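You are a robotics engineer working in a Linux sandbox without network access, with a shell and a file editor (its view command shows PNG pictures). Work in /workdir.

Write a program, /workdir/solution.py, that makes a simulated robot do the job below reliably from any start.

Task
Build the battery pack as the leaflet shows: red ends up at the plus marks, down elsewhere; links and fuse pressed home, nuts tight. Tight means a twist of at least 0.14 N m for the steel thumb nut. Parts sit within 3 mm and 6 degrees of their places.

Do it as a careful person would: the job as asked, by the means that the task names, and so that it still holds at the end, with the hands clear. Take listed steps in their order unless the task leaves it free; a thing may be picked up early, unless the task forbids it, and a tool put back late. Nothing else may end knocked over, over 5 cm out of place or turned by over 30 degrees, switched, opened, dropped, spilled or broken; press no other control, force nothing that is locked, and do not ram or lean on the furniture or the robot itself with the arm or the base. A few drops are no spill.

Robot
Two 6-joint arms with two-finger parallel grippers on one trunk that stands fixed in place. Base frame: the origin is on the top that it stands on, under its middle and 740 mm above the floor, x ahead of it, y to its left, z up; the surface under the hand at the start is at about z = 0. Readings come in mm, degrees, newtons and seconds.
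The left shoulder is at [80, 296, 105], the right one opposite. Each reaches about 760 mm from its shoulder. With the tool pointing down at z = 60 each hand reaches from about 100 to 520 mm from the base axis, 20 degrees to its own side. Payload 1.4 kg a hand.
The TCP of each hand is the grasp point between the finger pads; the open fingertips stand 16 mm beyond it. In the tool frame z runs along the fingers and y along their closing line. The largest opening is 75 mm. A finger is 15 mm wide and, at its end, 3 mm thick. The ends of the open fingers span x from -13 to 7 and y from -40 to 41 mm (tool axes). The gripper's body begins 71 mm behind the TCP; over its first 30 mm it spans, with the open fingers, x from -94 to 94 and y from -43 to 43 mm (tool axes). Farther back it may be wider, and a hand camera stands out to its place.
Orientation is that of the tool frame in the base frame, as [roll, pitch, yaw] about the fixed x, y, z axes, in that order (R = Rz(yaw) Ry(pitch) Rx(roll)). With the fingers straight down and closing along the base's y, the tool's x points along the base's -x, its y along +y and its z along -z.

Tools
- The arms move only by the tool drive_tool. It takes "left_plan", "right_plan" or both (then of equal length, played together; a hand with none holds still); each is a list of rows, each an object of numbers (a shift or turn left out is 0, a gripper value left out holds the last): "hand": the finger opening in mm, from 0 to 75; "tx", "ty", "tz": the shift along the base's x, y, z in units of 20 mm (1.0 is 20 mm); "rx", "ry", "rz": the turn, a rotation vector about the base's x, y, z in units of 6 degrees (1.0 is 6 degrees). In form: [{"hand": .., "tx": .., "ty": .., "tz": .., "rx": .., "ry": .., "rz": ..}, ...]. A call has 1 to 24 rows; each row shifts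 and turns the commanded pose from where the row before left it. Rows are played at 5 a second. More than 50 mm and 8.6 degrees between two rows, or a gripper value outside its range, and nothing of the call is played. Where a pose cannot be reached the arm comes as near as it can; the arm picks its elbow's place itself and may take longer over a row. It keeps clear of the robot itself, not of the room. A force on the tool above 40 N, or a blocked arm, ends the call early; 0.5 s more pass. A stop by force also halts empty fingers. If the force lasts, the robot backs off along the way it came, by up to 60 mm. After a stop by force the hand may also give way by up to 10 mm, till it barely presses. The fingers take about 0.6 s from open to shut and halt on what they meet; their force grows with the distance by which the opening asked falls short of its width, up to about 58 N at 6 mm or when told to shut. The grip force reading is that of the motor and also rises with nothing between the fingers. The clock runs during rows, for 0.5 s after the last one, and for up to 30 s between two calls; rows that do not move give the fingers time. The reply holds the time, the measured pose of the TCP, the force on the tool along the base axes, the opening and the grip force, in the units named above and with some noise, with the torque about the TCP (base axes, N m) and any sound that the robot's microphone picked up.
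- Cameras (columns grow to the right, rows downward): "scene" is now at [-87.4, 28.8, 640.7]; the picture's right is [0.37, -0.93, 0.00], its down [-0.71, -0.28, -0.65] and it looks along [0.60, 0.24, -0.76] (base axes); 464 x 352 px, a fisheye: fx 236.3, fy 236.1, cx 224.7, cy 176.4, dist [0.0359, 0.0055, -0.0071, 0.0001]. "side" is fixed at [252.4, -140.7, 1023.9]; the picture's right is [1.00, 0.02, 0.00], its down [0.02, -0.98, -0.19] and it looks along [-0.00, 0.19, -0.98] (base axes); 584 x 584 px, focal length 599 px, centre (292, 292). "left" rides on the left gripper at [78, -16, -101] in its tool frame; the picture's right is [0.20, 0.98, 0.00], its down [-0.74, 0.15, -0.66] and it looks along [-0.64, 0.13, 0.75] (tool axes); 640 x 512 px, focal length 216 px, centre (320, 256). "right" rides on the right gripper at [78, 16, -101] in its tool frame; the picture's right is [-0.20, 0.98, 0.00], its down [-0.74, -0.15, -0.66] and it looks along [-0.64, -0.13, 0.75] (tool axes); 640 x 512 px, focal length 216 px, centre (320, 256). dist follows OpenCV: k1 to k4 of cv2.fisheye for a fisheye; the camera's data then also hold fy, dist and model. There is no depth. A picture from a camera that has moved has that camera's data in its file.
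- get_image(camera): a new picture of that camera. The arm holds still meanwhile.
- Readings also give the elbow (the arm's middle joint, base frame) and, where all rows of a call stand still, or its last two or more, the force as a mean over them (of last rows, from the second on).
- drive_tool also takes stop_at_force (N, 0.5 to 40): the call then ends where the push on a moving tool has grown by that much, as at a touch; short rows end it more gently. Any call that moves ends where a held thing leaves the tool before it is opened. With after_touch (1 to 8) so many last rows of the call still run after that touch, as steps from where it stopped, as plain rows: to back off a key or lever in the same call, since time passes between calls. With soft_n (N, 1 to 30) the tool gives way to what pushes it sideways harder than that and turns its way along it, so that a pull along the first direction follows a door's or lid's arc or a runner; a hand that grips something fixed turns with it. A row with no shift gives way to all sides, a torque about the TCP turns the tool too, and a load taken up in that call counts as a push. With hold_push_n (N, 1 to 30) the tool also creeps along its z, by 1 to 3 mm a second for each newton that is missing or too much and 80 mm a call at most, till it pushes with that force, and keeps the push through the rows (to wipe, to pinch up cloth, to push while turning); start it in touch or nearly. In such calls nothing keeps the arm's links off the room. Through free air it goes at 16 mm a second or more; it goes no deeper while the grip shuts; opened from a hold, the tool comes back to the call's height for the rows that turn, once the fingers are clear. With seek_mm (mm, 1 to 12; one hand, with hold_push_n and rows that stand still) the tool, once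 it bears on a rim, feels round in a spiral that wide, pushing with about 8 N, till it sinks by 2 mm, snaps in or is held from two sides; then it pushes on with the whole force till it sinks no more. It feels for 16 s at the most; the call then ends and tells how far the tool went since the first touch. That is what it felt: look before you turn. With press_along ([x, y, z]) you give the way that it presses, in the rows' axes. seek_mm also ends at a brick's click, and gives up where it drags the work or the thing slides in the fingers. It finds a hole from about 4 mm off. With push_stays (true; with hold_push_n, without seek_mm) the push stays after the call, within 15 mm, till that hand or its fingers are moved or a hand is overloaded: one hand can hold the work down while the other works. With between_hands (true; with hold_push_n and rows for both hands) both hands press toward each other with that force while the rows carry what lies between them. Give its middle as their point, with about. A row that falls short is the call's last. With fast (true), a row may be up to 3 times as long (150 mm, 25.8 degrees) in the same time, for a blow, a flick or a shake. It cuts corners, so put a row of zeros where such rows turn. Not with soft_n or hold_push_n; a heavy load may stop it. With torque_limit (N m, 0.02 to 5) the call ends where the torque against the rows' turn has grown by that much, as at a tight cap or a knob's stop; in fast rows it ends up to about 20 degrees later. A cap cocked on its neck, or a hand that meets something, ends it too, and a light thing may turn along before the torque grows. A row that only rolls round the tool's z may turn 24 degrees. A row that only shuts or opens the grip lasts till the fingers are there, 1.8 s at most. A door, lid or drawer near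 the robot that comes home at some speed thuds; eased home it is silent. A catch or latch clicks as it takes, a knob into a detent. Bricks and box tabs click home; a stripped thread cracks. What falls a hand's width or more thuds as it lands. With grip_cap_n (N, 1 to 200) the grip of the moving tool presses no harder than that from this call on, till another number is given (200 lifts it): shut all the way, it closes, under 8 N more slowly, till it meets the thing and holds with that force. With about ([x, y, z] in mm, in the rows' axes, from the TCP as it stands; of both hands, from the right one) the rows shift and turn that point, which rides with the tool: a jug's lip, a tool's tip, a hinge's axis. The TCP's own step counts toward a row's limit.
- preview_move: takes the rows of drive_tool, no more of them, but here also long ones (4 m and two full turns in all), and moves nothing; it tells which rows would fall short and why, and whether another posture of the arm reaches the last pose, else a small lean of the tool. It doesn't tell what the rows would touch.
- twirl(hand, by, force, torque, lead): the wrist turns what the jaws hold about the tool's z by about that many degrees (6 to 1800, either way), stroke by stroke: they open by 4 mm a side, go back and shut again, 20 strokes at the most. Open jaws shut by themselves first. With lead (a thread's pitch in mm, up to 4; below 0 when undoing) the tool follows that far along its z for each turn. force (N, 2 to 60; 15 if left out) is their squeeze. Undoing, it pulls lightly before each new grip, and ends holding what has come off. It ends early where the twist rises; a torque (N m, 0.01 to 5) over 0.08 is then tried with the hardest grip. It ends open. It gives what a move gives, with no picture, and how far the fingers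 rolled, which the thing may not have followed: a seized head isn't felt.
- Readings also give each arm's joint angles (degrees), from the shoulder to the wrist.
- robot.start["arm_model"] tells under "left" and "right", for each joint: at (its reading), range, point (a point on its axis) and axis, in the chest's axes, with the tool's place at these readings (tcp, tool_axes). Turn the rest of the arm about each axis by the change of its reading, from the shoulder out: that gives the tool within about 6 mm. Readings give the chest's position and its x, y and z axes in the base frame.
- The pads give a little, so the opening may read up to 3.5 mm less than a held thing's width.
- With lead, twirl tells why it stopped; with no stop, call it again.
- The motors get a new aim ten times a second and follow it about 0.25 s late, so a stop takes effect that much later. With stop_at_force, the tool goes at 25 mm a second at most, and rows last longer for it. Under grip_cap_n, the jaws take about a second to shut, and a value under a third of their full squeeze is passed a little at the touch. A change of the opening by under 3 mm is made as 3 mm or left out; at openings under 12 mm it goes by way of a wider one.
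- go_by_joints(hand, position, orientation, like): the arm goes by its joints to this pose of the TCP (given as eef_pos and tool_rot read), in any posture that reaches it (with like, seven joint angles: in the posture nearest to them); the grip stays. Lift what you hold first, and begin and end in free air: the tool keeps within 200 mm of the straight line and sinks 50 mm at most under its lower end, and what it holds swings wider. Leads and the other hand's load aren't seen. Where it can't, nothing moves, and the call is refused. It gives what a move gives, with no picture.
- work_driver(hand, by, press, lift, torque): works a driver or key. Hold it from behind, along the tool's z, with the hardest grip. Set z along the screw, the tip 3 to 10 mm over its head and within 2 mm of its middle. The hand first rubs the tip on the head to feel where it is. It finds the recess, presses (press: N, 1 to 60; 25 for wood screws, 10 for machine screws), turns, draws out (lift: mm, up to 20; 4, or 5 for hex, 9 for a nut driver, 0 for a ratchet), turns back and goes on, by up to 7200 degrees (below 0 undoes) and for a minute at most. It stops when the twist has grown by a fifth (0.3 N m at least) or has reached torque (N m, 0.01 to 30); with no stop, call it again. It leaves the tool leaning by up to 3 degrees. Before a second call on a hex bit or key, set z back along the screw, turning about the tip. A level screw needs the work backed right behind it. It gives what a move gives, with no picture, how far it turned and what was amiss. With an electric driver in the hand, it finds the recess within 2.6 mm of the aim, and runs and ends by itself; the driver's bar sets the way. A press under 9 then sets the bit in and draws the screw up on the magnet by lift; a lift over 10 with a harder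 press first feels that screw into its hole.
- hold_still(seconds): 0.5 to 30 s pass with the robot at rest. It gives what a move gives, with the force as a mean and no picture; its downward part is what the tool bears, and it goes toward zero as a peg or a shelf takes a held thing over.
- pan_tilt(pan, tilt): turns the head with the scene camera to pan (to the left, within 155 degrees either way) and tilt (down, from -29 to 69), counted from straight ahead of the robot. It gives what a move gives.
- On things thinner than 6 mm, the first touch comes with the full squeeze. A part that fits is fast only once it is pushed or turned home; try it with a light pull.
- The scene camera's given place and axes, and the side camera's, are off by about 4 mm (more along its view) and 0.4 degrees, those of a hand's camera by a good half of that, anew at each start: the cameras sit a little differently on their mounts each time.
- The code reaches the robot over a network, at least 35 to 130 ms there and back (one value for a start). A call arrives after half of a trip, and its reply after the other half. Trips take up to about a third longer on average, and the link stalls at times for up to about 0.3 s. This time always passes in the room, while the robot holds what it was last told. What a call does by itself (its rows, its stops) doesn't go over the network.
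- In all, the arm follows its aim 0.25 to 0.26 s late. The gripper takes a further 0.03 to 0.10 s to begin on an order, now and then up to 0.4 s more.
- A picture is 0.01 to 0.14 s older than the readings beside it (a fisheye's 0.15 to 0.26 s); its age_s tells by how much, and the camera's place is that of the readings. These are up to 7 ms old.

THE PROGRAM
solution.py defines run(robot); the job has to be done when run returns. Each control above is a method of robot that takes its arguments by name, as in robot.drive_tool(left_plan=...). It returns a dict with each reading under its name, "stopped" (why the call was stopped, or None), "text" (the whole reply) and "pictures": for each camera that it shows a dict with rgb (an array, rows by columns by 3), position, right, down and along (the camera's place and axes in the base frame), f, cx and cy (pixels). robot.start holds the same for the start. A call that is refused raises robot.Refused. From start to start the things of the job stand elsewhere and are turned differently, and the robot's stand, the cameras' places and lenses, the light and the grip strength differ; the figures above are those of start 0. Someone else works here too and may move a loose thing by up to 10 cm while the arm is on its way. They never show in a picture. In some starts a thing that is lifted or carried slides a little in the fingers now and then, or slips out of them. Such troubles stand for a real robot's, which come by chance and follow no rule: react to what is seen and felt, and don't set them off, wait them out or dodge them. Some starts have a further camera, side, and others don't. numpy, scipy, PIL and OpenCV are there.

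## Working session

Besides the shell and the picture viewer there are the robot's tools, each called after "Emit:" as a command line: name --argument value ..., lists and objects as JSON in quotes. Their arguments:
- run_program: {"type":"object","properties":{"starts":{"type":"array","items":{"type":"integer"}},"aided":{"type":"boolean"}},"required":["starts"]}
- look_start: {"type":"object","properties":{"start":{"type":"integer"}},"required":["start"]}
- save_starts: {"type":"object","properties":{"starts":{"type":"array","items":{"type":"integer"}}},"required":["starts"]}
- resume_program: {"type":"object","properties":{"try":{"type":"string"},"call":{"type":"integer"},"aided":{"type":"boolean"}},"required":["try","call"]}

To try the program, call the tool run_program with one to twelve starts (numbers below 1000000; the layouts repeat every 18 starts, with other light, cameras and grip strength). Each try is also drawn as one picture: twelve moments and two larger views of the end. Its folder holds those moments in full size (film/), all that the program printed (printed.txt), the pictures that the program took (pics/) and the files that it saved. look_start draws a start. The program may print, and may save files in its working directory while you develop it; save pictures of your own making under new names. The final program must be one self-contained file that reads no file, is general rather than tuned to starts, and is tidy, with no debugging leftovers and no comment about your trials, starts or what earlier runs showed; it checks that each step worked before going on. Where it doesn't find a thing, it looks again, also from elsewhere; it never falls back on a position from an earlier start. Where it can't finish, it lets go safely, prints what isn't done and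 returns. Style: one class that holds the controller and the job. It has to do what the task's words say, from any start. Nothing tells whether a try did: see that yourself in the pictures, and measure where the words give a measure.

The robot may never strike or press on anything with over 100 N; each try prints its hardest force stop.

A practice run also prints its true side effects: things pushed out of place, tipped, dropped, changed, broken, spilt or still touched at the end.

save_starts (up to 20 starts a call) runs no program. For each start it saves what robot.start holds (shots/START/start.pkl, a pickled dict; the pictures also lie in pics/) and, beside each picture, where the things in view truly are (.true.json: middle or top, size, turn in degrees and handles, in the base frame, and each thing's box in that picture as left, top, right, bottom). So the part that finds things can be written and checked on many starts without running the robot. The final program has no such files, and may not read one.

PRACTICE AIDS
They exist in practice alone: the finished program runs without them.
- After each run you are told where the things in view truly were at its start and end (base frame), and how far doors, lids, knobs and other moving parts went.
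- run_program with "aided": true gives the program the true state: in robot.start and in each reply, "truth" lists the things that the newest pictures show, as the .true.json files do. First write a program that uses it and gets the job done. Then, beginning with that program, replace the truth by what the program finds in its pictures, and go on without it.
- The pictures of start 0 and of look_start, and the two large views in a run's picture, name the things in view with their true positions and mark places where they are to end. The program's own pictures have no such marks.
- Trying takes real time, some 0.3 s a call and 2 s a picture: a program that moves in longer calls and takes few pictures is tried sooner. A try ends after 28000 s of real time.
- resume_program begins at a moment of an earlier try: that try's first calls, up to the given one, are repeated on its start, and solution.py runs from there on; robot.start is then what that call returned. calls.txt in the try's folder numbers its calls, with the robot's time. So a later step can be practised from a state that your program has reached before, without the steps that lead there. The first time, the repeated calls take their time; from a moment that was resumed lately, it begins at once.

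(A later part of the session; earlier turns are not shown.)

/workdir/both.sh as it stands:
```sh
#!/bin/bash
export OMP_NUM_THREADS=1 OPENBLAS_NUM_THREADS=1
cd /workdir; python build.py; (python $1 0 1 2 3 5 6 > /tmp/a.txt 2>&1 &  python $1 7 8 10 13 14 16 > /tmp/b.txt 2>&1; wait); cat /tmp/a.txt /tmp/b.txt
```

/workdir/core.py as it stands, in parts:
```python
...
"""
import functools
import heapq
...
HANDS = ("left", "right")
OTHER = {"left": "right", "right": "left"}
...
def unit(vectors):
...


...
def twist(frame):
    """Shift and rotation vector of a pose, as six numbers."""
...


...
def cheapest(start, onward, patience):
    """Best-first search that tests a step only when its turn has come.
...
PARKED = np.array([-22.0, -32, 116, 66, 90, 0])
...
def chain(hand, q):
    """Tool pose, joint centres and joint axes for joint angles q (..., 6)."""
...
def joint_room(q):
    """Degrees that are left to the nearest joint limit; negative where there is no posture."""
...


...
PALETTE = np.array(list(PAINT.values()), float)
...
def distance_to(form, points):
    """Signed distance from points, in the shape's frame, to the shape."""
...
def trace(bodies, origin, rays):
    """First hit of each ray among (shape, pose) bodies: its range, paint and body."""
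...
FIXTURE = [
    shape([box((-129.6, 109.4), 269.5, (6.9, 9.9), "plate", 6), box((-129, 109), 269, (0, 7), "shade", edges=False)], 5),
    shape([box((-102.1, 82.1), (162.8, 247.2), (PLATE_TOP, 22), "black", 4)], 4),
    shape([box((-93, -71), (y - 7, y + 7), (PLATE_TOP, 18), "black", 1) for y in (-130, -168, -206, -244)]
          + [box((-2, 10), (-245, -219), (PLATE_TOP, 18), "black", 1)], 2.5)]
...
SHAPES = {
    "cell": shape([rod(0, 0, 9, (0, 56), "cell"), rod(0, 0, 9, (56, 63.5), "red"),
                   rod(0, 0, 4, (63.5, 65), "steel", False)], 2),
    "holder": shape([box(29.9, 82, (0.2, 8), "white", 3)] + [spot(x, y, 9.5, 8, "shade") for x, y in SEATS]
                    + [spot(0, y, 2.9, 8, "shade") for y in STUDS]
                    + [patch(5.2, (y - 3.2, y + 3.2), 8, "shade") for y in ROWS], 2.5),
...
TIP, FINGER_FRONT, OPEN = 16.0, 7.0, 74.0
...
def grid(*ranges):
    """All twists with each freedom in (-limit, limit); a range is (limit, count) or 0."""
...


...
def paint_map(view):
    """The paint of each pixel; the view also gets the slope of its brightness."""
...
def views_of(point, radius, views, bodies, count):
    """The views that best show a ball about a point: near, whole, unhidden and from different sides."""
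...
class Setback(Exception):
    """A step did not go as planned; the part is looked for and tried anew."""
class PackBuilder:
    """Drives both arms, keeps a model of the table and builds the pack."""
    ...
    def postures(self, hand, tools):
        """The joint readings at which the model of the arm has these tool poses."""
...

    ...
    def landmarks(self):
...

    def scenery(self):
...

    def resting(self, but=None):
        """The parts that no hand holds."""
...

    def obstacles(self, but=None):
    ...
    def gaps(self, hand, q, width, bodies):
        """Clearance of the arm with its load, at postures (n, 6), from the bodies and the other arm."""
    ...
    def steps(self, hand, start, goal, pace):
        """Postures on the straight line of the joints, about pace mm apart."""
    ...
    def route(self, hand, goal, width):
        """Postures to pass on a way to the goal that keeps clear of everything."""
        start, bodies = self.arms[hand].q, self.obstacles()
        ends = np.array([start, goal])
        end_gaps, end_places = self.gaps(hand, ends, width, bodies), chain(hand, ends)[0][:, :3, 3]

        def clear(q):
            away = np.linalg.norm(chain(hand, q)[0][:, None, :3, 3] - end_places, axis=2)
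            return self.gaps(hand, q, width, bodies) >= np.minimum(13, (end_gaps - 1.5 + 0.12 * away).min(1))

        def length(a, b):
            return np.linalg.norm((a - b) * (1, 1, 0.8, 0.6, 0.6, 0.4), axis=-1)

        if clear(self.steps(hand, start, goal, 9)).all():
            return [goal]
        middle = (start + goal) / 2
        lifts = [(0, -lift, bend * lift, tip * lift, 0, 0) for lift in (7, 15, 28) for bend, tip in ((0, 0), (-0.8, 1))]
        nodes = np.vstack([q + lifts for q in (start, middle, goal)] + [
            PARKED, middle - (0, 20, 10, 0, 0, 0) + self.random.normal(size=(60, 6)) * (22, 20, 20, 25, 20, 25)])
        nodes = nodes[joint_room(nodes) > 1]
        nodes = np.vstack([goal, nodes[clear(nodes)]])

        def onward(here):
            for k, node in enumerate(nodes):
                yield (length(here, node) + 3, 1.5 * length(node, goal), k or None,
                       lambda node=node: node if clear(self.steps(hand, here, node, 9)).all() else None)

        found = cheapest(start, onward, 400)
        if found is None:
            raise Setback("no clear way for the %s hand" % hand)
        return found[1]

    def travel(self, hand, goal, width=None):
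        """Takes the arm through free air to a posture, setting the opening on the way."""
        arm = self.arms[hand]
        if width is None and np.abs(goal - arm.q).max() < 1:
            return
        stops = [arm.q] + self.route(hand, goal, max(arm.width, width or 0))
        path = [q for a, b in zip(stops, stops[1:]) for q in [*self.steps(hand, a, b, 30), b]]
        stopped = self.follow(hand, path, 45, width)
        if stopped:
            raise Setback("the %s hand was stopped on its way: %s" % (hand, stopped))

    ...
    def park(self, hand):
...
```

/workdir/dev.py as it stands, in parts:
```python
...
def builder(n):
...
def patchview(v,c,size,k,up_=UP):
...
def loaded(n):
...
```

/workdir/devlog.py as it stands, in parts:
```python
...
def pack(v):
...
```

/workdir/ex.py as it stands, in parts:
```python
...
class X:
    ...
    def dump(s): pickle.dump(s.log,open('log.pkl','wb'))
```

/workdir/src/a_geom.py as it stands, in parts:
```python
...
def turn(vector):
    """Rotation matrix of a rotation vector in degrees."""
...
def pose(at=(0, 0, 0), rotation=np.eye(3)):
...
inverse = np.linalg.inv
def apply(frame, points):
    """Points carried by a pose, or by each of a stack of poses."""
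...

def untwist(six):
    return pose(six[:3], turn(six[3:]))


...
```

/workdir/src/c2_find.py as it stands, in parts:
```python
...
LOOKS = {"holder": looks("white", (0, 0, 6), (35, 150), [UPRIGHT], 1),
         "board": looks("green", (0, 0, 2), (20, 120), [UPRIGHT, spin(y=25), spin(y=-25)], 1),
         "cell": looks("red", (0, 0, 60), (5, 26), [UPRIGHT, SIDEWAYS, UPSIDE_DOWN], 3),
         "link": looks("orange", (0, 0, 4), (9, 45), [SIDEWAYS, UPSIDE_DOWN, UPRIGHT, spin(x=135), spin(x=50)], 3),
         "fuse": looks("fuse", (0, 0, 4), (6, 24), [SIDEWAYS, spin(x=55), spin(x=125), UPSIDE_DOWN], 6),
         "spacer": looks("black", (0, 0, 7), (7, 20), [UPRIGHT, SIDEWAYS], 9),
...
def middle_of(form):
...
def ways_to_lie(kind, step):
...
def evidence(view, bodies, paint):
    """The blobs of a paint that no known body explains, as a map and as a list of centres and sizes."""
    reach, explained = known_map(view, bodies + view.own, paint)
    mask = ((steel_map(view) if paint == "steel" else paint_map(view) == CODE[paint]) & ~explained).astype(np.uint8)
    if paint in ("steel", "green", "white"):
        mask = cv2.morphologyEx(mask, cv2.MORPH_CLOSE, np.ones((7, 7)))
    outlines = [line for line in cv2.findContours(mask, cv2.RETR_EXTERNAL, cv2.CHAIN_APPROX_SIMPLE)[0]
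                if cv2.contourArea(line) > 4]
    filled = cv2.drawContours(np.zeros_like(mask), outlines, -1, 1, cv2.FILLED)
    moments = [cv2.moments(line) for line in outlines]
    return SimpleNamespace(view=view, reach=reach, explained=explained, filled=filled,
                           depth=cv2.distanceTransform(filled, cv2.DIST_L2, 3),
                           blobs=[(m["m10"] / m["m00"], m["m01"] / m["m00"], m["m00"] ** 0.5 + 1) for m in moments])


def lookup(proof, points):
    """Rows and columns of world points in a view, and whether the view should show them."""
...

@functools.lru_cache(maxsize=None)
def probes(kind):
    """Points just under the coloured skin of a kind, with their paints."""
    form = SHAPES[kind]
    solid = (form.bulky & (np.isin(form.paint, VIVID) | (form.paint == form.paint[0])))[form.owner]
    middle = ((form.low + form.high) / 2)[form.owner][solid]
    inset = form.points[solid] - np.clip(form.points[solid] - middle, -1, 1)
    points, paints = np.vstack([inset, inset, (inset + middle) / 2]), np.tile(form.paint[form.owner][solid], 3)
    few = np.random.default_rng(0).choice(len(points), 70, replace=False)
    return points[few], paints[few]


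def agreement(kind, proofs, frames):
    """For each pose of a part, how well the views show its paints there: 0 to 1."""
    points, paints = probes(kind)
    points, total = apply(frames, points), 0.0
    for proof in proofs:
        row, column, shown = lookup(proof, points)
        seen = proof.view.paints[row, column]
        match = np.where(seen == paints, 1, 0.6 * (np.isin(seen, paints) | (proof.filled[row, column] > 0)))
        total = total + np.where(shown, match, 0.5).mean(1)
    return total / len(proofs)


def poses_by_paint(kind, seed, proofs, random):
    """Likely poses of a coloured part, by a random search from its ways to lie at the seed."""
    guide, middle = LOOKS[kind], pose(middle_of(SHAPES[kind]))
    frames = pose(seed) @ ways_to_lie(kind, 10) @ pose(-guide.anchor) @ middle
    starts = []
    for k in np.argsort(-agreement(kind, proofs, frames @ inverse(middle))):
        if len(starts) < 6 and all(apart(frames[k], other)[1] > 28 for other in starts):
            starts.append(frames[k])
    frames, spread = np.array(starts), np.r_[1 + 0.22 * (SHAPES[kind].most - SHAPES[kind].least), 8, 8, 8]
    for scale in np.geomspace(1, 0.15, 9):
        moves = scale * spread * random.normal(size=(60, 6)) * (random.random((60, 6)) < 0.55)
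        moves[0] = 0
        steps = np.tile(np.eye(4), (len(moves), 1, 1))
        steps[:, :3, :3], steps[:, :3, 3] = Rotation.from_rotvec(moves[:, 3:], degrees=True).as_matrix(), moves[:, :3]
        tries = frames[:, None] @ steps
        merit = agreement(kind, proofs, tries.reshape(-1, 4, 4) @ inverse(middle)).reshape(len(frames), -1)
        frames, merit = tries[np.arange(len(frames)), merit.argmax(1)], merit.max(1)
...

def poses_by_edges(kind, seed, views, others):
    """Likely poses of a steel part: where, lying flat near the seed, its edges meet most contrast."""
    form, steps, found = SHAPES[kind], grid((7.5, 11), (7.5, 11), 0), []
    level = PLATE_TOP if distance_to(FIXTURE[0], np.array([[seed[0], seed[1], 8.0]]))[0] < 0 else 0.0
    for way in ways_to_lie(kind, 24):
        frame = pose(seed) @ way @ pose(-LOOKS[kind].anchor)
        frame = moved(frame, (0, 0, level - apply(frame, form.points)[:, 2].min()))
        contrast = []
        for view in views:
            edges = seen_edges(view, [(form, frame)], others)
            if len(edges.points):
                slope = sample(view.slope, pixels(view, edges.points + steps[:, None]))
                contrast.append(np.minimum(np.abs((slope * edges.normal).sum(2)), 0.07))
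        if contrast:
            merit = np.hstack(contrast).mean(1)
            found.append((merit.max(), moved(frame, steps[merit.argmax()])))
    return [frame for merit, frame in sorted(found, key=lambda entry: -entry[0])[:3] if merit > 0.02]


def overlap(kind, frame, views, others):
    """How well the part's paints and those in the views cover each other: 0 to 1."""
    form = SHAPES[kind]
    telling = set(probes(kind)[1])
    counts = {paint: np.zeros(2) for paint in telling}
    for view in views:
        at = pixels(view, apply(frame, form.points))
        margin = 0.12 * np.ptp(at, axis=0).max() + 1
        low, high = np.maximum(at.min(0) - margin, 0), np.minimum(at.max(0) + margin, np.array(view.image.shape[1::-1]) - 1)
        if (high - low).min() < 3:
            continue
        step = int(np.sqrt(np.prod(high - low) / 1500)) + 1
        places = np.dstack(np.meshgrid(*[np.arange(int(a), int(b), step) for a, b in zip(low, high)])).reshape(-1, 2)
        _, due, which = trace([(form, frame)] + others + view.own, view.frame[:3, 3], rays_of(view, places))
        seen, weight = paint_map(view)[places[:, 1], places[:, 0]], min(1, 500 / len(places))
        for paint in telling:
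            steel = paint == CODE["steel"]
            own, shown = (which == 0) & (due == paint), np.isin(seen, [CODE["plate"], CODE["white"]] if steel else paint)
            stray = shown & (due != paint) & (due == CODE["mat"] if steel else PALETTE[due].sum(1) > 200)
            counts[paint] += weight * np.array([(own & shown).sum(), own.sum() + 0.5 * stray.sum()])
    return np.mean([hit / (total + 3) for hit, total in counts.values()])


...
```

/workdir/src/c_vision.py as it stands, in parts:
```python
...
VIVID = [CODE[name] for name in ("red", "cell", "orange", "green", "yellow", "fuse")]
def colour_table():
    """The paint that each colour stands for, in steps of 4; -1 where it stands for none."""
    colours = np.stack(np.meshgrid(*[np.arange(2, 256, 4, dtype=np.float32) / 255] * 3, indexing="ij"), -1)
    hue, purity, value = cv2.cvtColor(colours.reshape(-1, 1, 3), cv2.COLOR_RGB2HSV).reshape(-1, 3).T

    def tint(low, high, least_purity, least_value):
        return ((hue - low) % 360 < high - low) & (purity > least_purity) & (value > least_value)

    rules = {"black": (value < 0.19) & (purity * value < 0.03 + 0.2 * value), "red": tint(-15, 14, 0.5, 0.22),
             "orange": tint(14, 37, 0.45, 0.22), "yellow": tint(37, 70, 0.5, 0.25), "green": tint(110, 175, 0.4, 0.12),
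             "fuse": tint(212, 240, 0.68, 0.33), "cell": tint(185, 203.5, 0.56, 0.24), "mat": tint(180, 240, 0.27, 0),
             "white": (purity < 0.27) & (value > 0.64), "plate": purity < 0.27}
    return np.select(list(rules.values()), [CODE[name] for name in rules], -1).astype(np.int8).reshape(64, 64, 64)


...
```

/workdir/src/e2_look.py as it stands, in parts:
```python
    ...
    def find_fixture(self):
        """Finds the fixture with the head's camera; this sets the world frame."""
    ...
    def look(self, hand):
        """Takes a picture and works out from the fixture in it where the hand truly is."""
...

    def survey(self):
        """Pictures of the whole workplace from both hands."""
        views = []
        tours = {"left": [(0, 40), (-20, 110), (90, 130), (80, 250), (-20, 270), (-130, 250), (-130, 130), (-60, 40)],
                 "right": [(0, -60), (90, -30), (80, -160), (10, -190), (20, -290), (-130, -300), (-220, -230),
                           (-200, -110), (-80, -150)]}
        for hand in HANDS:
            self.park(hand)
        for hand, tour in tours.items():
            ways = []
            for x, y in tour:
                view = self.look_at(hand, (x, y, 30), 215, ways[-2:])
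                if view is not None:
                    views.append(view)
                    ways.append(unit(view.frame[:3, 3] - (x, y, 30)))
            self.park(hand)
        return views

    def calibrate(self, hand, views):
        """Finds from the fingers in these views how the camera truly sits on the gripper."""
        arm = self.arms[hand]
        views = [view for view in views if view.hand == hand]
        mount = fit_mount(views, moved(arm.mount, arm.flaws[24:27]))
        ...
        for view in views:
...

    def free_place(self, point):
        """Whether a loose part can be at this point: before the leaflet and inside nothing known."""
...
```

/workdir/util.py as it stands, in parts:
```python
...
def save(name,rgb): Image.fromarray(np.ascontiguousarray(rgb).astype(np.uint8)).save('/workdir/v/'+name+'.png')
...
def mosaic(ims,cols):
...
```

```bash
cd /workdir && K=holder,fuse,board python t9.py 1 10 | cut -c1-200; cat > t13.py <<'EOF'
from dev import *
ims=[]
for n,c,r in ((1,(-92,0,24),90),(10,(80,0,20),90),(0,(-120,-110,10),30),(10,(-18,-251,12),25)):
    b=loaded(n); oth=b.landmarks()+b.scenery()
    for v in (views_of(np.array(c,float),min(r,35),b.views,oth,3)+[b.views[0]]*3)[:3]:
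        ims.append(patchview(v,c,r,100/r)); import copy
        w=copy.copy(v); p=paint_map(v); w.image=(np.vstack([PALETTE,[255,0,255]])[p]*v.gain).astype(np.float32); ims.append(patchview(w,c,r,100/r))
save('a',mosaic(ims,6))
EOF
python t13.py
```

```text
   holder [-74.  29.  26.] [-93.  -5.  21.] e0.29 o0.71 n1325 tilt7
   holder [102. -20.  90.] None
   holder [124. 128. 110.] None
   holder [172. 115.  64.] None
   holder [-295.  112.  120.] [-371.   38.  122.] e0.07 o0.44 n69 tilt8
   holder [-251. -294.  124.] [-248. -274.  137.] e0.03 o0.40 n270 tilt22
   holder [-87.  92.  52.] [-76.  24.  41.] e0.13 o0.48 n1142 tilt16
   holder [-49. 404. 112.] None
   holder [-278.  250.   70.] [-412.  404.   23.] e0.54 o0.45 n59 tilt37
   holder [ 129. -202.  108.] None
   holder [-16. -79. 108.] [194.  20. 103.] e0.18 o0.41 n468 tilt4
   board [ 73. -60.  24.] [79.  7. 21.] e0.37 o0.54 n658 tilt6
   board [74. 63. 22.] [80. -0. 18.] e0.72 o0.73 n788 tilt0
   fuse [ -61. -180.   12.] [ -66. -181.   15.] e0.56 o0.45 n320 tilt103
1 13s ce /81 /78 /76 /73 /70 /70 /68 2.4/57t5 | ho!!  | li /91t89 /89f90 /87t79 /77t88 | sp /84 /80 | bo /75 | nu (-17,-228,16)/90 (107,-191,17)/88 | fu (-63,-180,14)/50t103
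   holder [-87. -12.  20.] [-92.   0.  18.] e0.97 o0.89 n1410 tilt0
   board [ 81. -64.  14.] None
   board [83. 70. 18.] None
   board [194. -86.  50.] None
   board [39. -7. 58.] None
   board [-215. -514.   84.] None
   fuse [ -23. -252.   16.] [ -22. -249.   17.] e0.27 o0.57 n163 tilt174
10 10s ce!! /84 /81 /78 /78 /78 /67 /54f90 | ho /96 | li /88f90 /83f90 /71f180 (-180,-241,1)/59t11 | sp /84 /83 | bo!!  | nu (65,-178,17)/86 (100,-187,17)/86 | fu!! 
```

View /workdir/v/a.png

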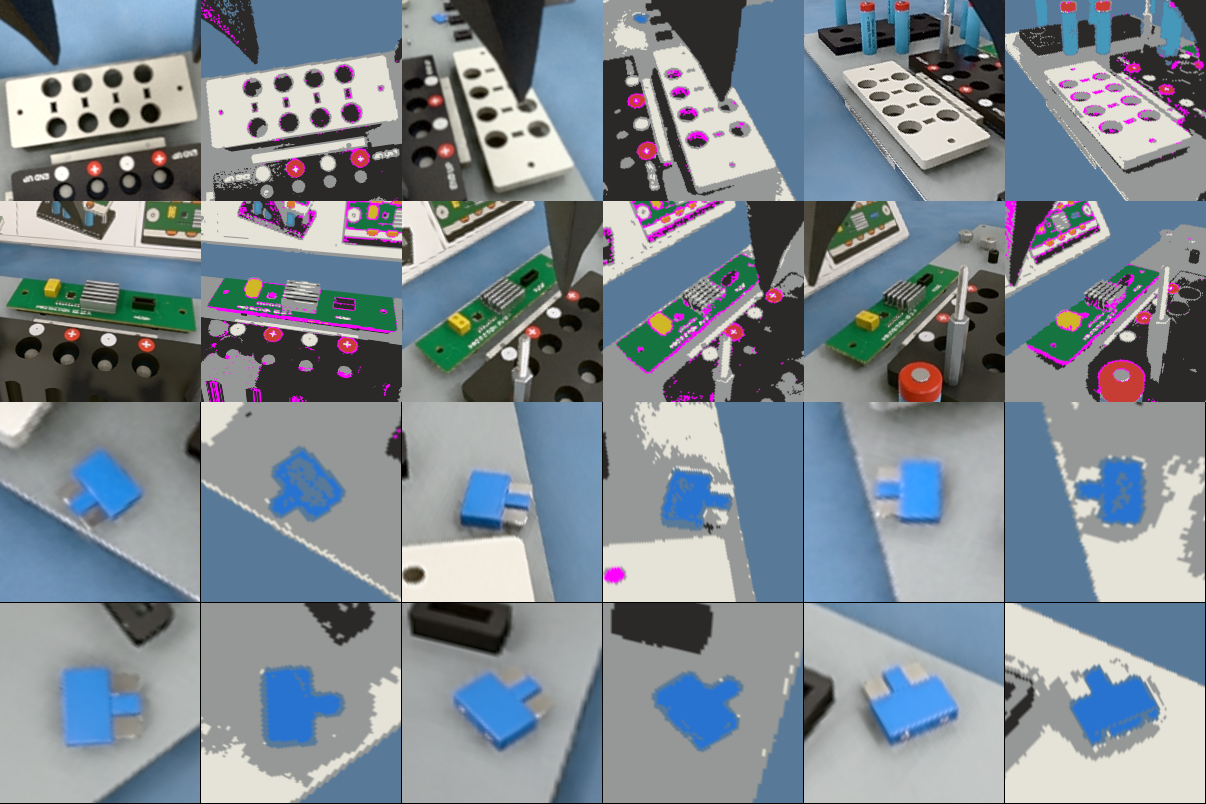

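```bash
cd /workdir && python - <<'EOF'
s=open('src/c_vision.py').read()
s=s.replace('"fuse": tint(212, 240, 0.68, 0.33)','"fuse": tint(209, 240, 0.69, 0.4)').replace('(value > 0.64)','(value > 0.71)')
open('src/c_vision.py','w').write(s)
s=open('src/c2_find.py').read()
a=s.index('@functools.lru_cache(maxsize=None)\ndef probes'); b=s.index('def poses_by_edges')
s=s[:a]+'''@functools.lru_cache(maxsize=None)
def probes(kind):
    """Points just under the skin of a kind, for each paint by which it is known."""
    form, found = SHAPES[kind], {}
    inset = form.points - np.clip(form.points - ((form.low + form.high) / 2)[form.owner], -0.5, 0.5)
    for paint in {form.paint[0], *np.intersect1d(form.paint, VIVID)}:
        points = inset[(form.paint[form.owner] == paint) & form.bulky[form.owner]]
        found[paint] = points[np.random.default_rng(0).permutation(len(points))[:48 if paint == form.paint[0] else 12]]
    return found


def agreement(kind, proofs, frames, reach):
    """For each pose of a part, how near to its paints the views show it, within about reach mm: 0 to 1."""
    merits = []
    for paint, points in probes(kind).items():
        points = apply(frames, points)
        for proof in proofs:
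            view = proof.view
            if paint not in proof.gaps:
                proof.gaps[paint] = cv2.distanceTransform((view.paints != paint).astype(np.uint8), cv2.DIST_L2, 3)
            row, column, shown = lookup(proof, points)
            scale = np.linalg.norm(frames[0, :3, 3] - view.frame[:3, 3]) / view.f
            merits.append(np.where(shown, 1 / (1 + proof.gaps[paint][row, column] * scale / reach), 0.65))
    return np.hstack(merits).mean(1)


def poses_by_paint(kind, seed, proofs, random):
    """Likely poses of a coloured part: its ways to lie at the seed are jostled, and the best live on."""
    form = SHAPES[kind]
    middle, size = pose(middle_of(form)), form.most - form.least
    frames = pose(seed) @ ways_to_lie(kind, 15) @ pose(-LOOKS[kind].anchor) @ middle
    for scale, survivors in zip(np.geomspace(1, 0.12, 11), (40, 24, 16, 12, 8, 8, 6, 6, 4, 4, 3)):
        count = 700 // len(frames) + 1
        moves = scale * np.r_[1 + 0.2 * size, 8, 8, 8] * random.normal(size=(count, 6)) * (random.random((count, 6)) < 0.5)
        moves[0] = 0
        tries = frames[:, None] @ untwist(moves)
        merit = agreement(kind, proofs, tries.reshape(-1, 4, 4) @ inverse(middle), 0.5 + 0.05 * scale * size.max())
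        merit, kept = merit.reshape(len(frames), -1), []
        for k in np.argsort(-merit.max(1)):
            frame = tries[k, merit[k].argmax()]
            likeness = [frame[:3, 2] @ other[:3, 2] if form.round.all() else (np.vdot(frame[:3, :3], other[:3, :3]) - 1) / 2
                        for other in kept]
            if len(kept) < survivors and max(likeness, default=0) < 0.98 and merit[k].max() > merit.max() - 0.3 * scale - 0.03:
                kept.append(frame)
        frames = np.array(kept)
    return list(frames @ inverse(middle)) if merit.max() > 0.55 else []


'''+s[b:]
s=s.replace('telling = set(probes(kind)[1])\n    counts = {paint: np.zeros(2) for paint in telling}','counts = {paint: np.zeros(2) for paint in probes(kind)}').replace('for paint in telling:','for paint in counts:')
s=s.replace('explained=explained, filled=filled,','explained=explained, gaps={},')
open('src/c2_find.py','w').write(s)
s=open('src/a_geom.py').read()
s=s.replace('''def untwist(six):
    return pose(six[:3], turn(six[3:]))''','''def untwist(six):
    """The pose of a twist, or of each of a stack of twists."""
    return pose(six[:3], turn(six[3:])) if np.ndim(six) == 1 else np.array([untwist(row) for row in six])''')
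open('src/a_geom.py','w').write(s)
EOF
./both.sh t9.py
```

```text
0 12s ce!! /80 /66f90 (57,142,38)/54t0 | ho /93 | li /73t86 2.7/70t68 (23,-319,4)/65t24 (-267,-132,10)/61t157 | sp (89,51,13)/68t92 2.8/67t18 | bo /77t4 | nu (34,-206,17)/87 (-10,138,17)/79 | fu!! 
1 8s ce!!  | ho /93 | li /91t89 /89f90 /87t79 /77t89 | sp /84 /80 | bo /84 | nu (-17,-228,16)/90 (107,-191,17)/88 | fu!! 
2 11s ce!! /76 /74 /73 | ho /95 | li!! /87f90 /77f90 /66f90 | sp /82 1.9/63t30 | bo /84t2 | nu /89 (121,-143,9)/71f90 | fu (-19,-280,6)/81t77
3 17s ce!! /86 /82 /77 /77 | ho /96 | li /90f90 /88f90 /83f90 (-193,-173,10)/56t152 | sp /84 (88,-51,13)/72t89 | bo /56t36 | nu (58,-167,17)/82 (126,-185,7)/71 | fu!! 
5 14s ce!! /74 /71 | ho /91 | li 2.9/77t66 /70f90 /61t96 (-49,-289,1)/61t4 | sp /82 /74 | bo /75 | nu!! (120,-133,7)/80 | fu!! 
6 13s ce!! /52f90 | ho /90 | li!! /91f90 /87f90 /80f90 | sp /82 /82 | bo /58t19 | nu!! (39,-123,17)/89 | fu!! 
7 12s ce!! /78 (100,144,37)/54t0 | ho /87 | li /89f90 /88f90 /72f90 1.8/55t95 | sp /65t12 (118,-199,12)/54t60 | bo /79 | nu (-11,-111,17)/88 (66,-175,17)/80 | fu!! 
8 9s ce!! /82 /80 /71 /54f90 | ho /94 | li /87f90 /82f90 /82f90 /81f90 | sp /82 /79f90 | bo /62t6 | nu (79,105,17)/90 (127,-37,7)/75 | fu (58,-233,14)/69t83
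10 7s ce!! /78 /77 /54f90 | ho /95 | li /87f90 /83f90 /82f90 /71f180 | sp /84 /83 | bo /79t2 | nu (65,-178,17)/86 (100,-187,17)/86 | fu (-18,-251,12)/64t61
13 13s ce!! /69f90 /67 (59,152,36)/51t1 | ho!!  | li /78f90 /76t103 3.2/64t66 2.7/59t93 | sp /73 /67 | bo /82 | nu (32,-119,17)/78 (92,-191,17)/78 | fu (37,-318,1)/52t48
14 12s ce!! /75 /73 /55f90 | ho /60t16 | li /83f90 /77t82 /72f90 1.5/69t97 | sp /88 /80 | bo /79t2 | nu /87 (57,-196,17)/86 | fu (-112,-165,13)/61t58
16 7s ce!! /77 /72 | ho /97 | li /86f90 /85f90 /81f90 1.3/73f90 | sp /81 /78 | bo /75t2 | nu (127,-144,7)/75 (120,-184,9)/71f90 | fu (43,-268,14)/57t110
```

```bash
cd /workdir
python - <<'EOF'
s=open('src/e2_look.py').read()
a=s.index('    def survey(self):'); b=s.index('    def calibrate(')
s=s[:a]+'''    def outlooks(self, hand, spots):
        """Free postures of a hand over the table, and how well its camera sees each spot from them."""
        arm, other, count = self.arms[hand], self.arms[OTHER[hand]], 2500
        places = self.random.uniform((-290, -440, 105), (200, 440, 190), (count, 3))
        leans = self.random.normal(size=(count, 3)) * (17, 17, 0)
        tools = np.array([pose(at, turn(lean) @ turn((0, 180, 0)) @ turn((0, 0, self.random.uniform(-180, 180))))
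                          for at, lean in zip(places, leans)])
        q, bodies = self.postures(hand, tools), self.obstacles()
        good = np.flatnonzero(joint_room(q) > 4)[:300]
        good = good[self.gaps(hand, q[good], OPEN, bodies) > 15]
        balls, radii = self.balls(hand, q[good], OPEN)
        theirs, their_radii = self.balls(OTHER[hand], other.q[None], other.width)
        qualities, screens = [], self.scenery()[1:] + self.resting()
        for tool, own in zip(tools[good], balls):
            camera = tool @ arm.mount
            ranges, rays = np.linalg.norm(spots - camera[:3, 3], axis=1), unit(spots - camera[:3, 3])
            local = rays @ camera[:3, :3]
            quality = np.clip((380 - ranges) / 170, 0, 1) * np.clip(-2.2 * rays[:, 2] - 0.7, 0, 1)
            quality *= (np.abs(local[:, :2]) < local[:, 2:] * (1.25, 1.0)).all(1)
            some = np.flatnonzero(quality)
            centres, sizes = np.vstack([own, theirs[0]]) - camera[:3, 3], np.r_[radii, their_radii] + 3
            along = rays[some] @ centres.T
            hidden = (along > sizes) & (along < ranges[some, None]) & ((centres ** 2).sum(1) - along ** 2 < sizes ** 2)
            quality[some] *= ~hidden.any(1) & (trace(screens, camera[:3, 3], rays[some])[0] > ranges[some] - 15)
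            qualities.append(quality)
        return q[good], np.reshape(qualities, (len(good), len(spots)))

    def survey(self, count, about=None):
        """So many pictures that together show the workplace best, or the part of it about a point."""
        spots = grid((300, 21), (480, 33), 0) + (0, 0, 15)
        spots = spots[[self.free_place(spot + (0, 0, 100)) for spot in spots]]
        if about is None:
            interest = 1 / (1 + (distance_to(FIXTURE[0], spots) / 150) ** 4)
        else:
            interest = np.exp(-np.sum((spots - about)[:, :2] ** 2, axis=1) / 130 ** 2)
        for hand in HANDS:
            self.park(hand)
        offers = {hand: self.outlooks(hand, spots) for hand in HANDS}
        chosen, seen, views = {hand: [] for hand in HANDS}, np.zeros(len(spots)), []
        for _ in range(count):
            gains = {hand: np.r_[offers[hand][1] @ (interest * 0.45 ** seen), 0] for hand in HANDS}
            hand = max(HANDS, key=lambda hand: gains[hand].max())
            if gains[hand].max() > 0:
                q, quality = (column[gains[hand].argmax()] for column in offers[hand])
                chosen[hand].append((q, quality @ (distance_to(self.base, spots) < 100)))
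                seen += quality
                quality[:] = 0
        for hand, arm in self.arms.items():
            for width in itertools.islice(itertools.cycle((OPEN, 44, OPEN, 20)), len(chosen[hand])):
                costs = [np.linalg.norm(q - arm.q) - 20 * landmarks * (not arm.sightings) for q, landmarks in chosen[hand]]
                with contextlib.suppress(Setback):
                    self.travel(hand, chosen[hand].pop(int(np.argmin(costs)))[0], OPEN if self.surveyed else width)
                    views.append(self.look(hand))
            self.park(hand)
        return views

'''+s[b:]
open('src/e2_look.py','w').write(s)
s=open('src/a_geom.py').read()
s=s.replace('import functools','import contextlib\nimport functools')
open('src/a_geom.py','w').write(s)
s=open('src/e1_motion.py').read()
a=s.index('        def clear(q):'); b=s.index('    def travel(')
s=s[:a]+'''        def clear(q):
            away = np.linalg.norm(chain(hand, q)[0][:, None, :3, 3] - end_places, axis=2)
            return self.gaps(hand, q, width, bodies) >= np.minimum(margin, (end_gaps - 1.5 + margin * away / 110).min(1))

        def length(a, b):
            return np.linalg.norm((a - b) * (1, 1, 0.8, 0.6, 0.6, 0.4), axis=-1)

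        def onward(here):
            for k, node in enumerate(nodes):
                yield (length(here, node) + 3, 1.5 * length(node, goal), k or None,
                       lambda node=node: node if clear(self.steps(hand, here, node, 9)).all() else None)

        middle = (start + goal) / 2
        lifts = [(0, -lift, bend * lift, tip * lift, 0, 0) for lift in (7, 15, 28) for bend, tip in ((0, 0), (-0.8, 1))]
        for margin in (13, 9, 5):
            if clear(self.steps(hand, start, goal, 9)).all():
                return [goal]
            scatter = self.random.normal(size=(100, 6)) * (22, 20, 20, 25, 20, 25)
            nodes = np.vstack([q + lifts for q in (start, middle, goal)] + [
                PARKED, middle - (0, 20, 10, 0, 0, 0) + scatter[:60], start + scatter[60:80] / 2, goal + scatter[80:] / 2])
            nodes = nodes[joint_room(nodes) > 1]
            nodes = np.vstack([goal, nodes[clear(nodes)]])
            found = cheapest(start, onward, 300)
            if found is not None:
                return found[1]
        raise Setback("no clear way for the %s hand" % hand)

'''+s[b:]
s=s.replace('        start, bodies = self.arms[hand].q, self.obstacles()\n','        start, bodies = self.arms[hand].q, self.obstacles()\n')
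open('src/e1_motion.py','w').write(s)
EOF
cat > tails/survey.py <<'EOF'

import sys; sys.path.insert(0,'/workdir')
from devlog import *
_reg=register
def register(view,tool,*a):
    t=time.process_time(); f=_reg(view,tool,*a); print('reg',f.sure,'%.2f %d'%(f.score,f.count),twist(inverse(tool)@f.frame),'%.2fs'%(time.process_time()-t)); return f
@logged
def run(robot):
    b=PackBuilder(robot); b.find_fixture(); print(twist(b.world))
    views=b.survey(20)
    for h in HANDS: b.calibrate(h,views); print(twist(inverse(b.arms[h].given_mount)@b.arms[h].mount),b.arms[h].flaws)
    pickle.dump(dict(views=[pack(v) for v in views],fingers=[],arms=b.arms,world=b.world),open('survey.pkl','wb'))
EOF
python build.py survey && cat > t14.py <<'EOF'
from dev import *
import core
ims=[]
for n in (0,2,3,8):
    b=builder(n); log=[]
    def travel(h,q,w=None): b.arms[h].q=q; log.append((h,q))
    b.travel=travel; b.look=lambda h: None
    rec=[]; o=b.outlooks
    def outl(h,spots):
        r=o(h,spots); rec.append((h,spots,r[0].copy(),r[1].copy())); return r
    b.outlooks=outl; t=time.time(); b.survey(20); print(n,time.time()-t,[len(r[2]) for r in rec],[h[0] for h,q in log])
    seen=0
    for h,q in log:
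        for hh,spots,Q,qual in rec:
            k=np.flatnonzero((Q==q).all(1))
            if hh==h and len(k): seen=seen+qual[k[0]]
    im=np.zeros((320,500,3),np.uint8); P=lambda p:(int(250-p[1]/2),int(160-p[0]/2))
    for s,v in zip(spots,seen): cv2.circle(im,P(s),7,(int(255*(v<1.5)),int(min(255,v*64)),0),-1)
    cv2.rectangle(im,P((-130,270)),P((110,-270)),(255,255,255))
    for h,q in log:
        T=inverse(b.world)@chain(h,q)[0]; cv2.line(im,P(T[:3,3]),P((T@b.arms[h].mount)[:3,3]),(0,0,255) if h=='left' else (255,0,255),2)
    ims.append(im)
save('a',mosaic(ims,2))
EOF
python t14.py
```

```text
0 0.4127647876739502 [177, 214] ['l', 'r', 'l', 'l', 'l', 'l', 'l', 'l', 'l', 'l', 'l', 'l', 'l', 'l', 'l', 'l', 'r', 'r', 'r', 'r', 'r', 'r', 'r', 'r']
2 0.3891894817352295 [143, 200] ['l', 'r', 'l', 'l', 'l', 'l', 'l', 'l', 'l', 'l', 'r', 'r', 'r', 'r', 'r', 'r', 'r', 'r', 'r', 'r', 'r', 'r', 'r', 'r']
3 0.38463425636291504 [143, 214] ['l', 'r', 'l', 'l', 'l', 'l', 'l', 'l', 'l', 'l', 'l', 'r', 'r', 'r', 'r', 'r', 'r', 'r', 'r', 'r', 'r', 'r', 'r', 'r']
8 0.4045736789703369 [186, 207] ['l', 'r', 'l', 'l', 'l', 'l', 'l', 'l', 'l', 'l', 'l', 'l', 'l', 'l', 'l', 'r', 'r', 'r', 'r', 'r', 'r', 'r', 'r', 'r']
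```

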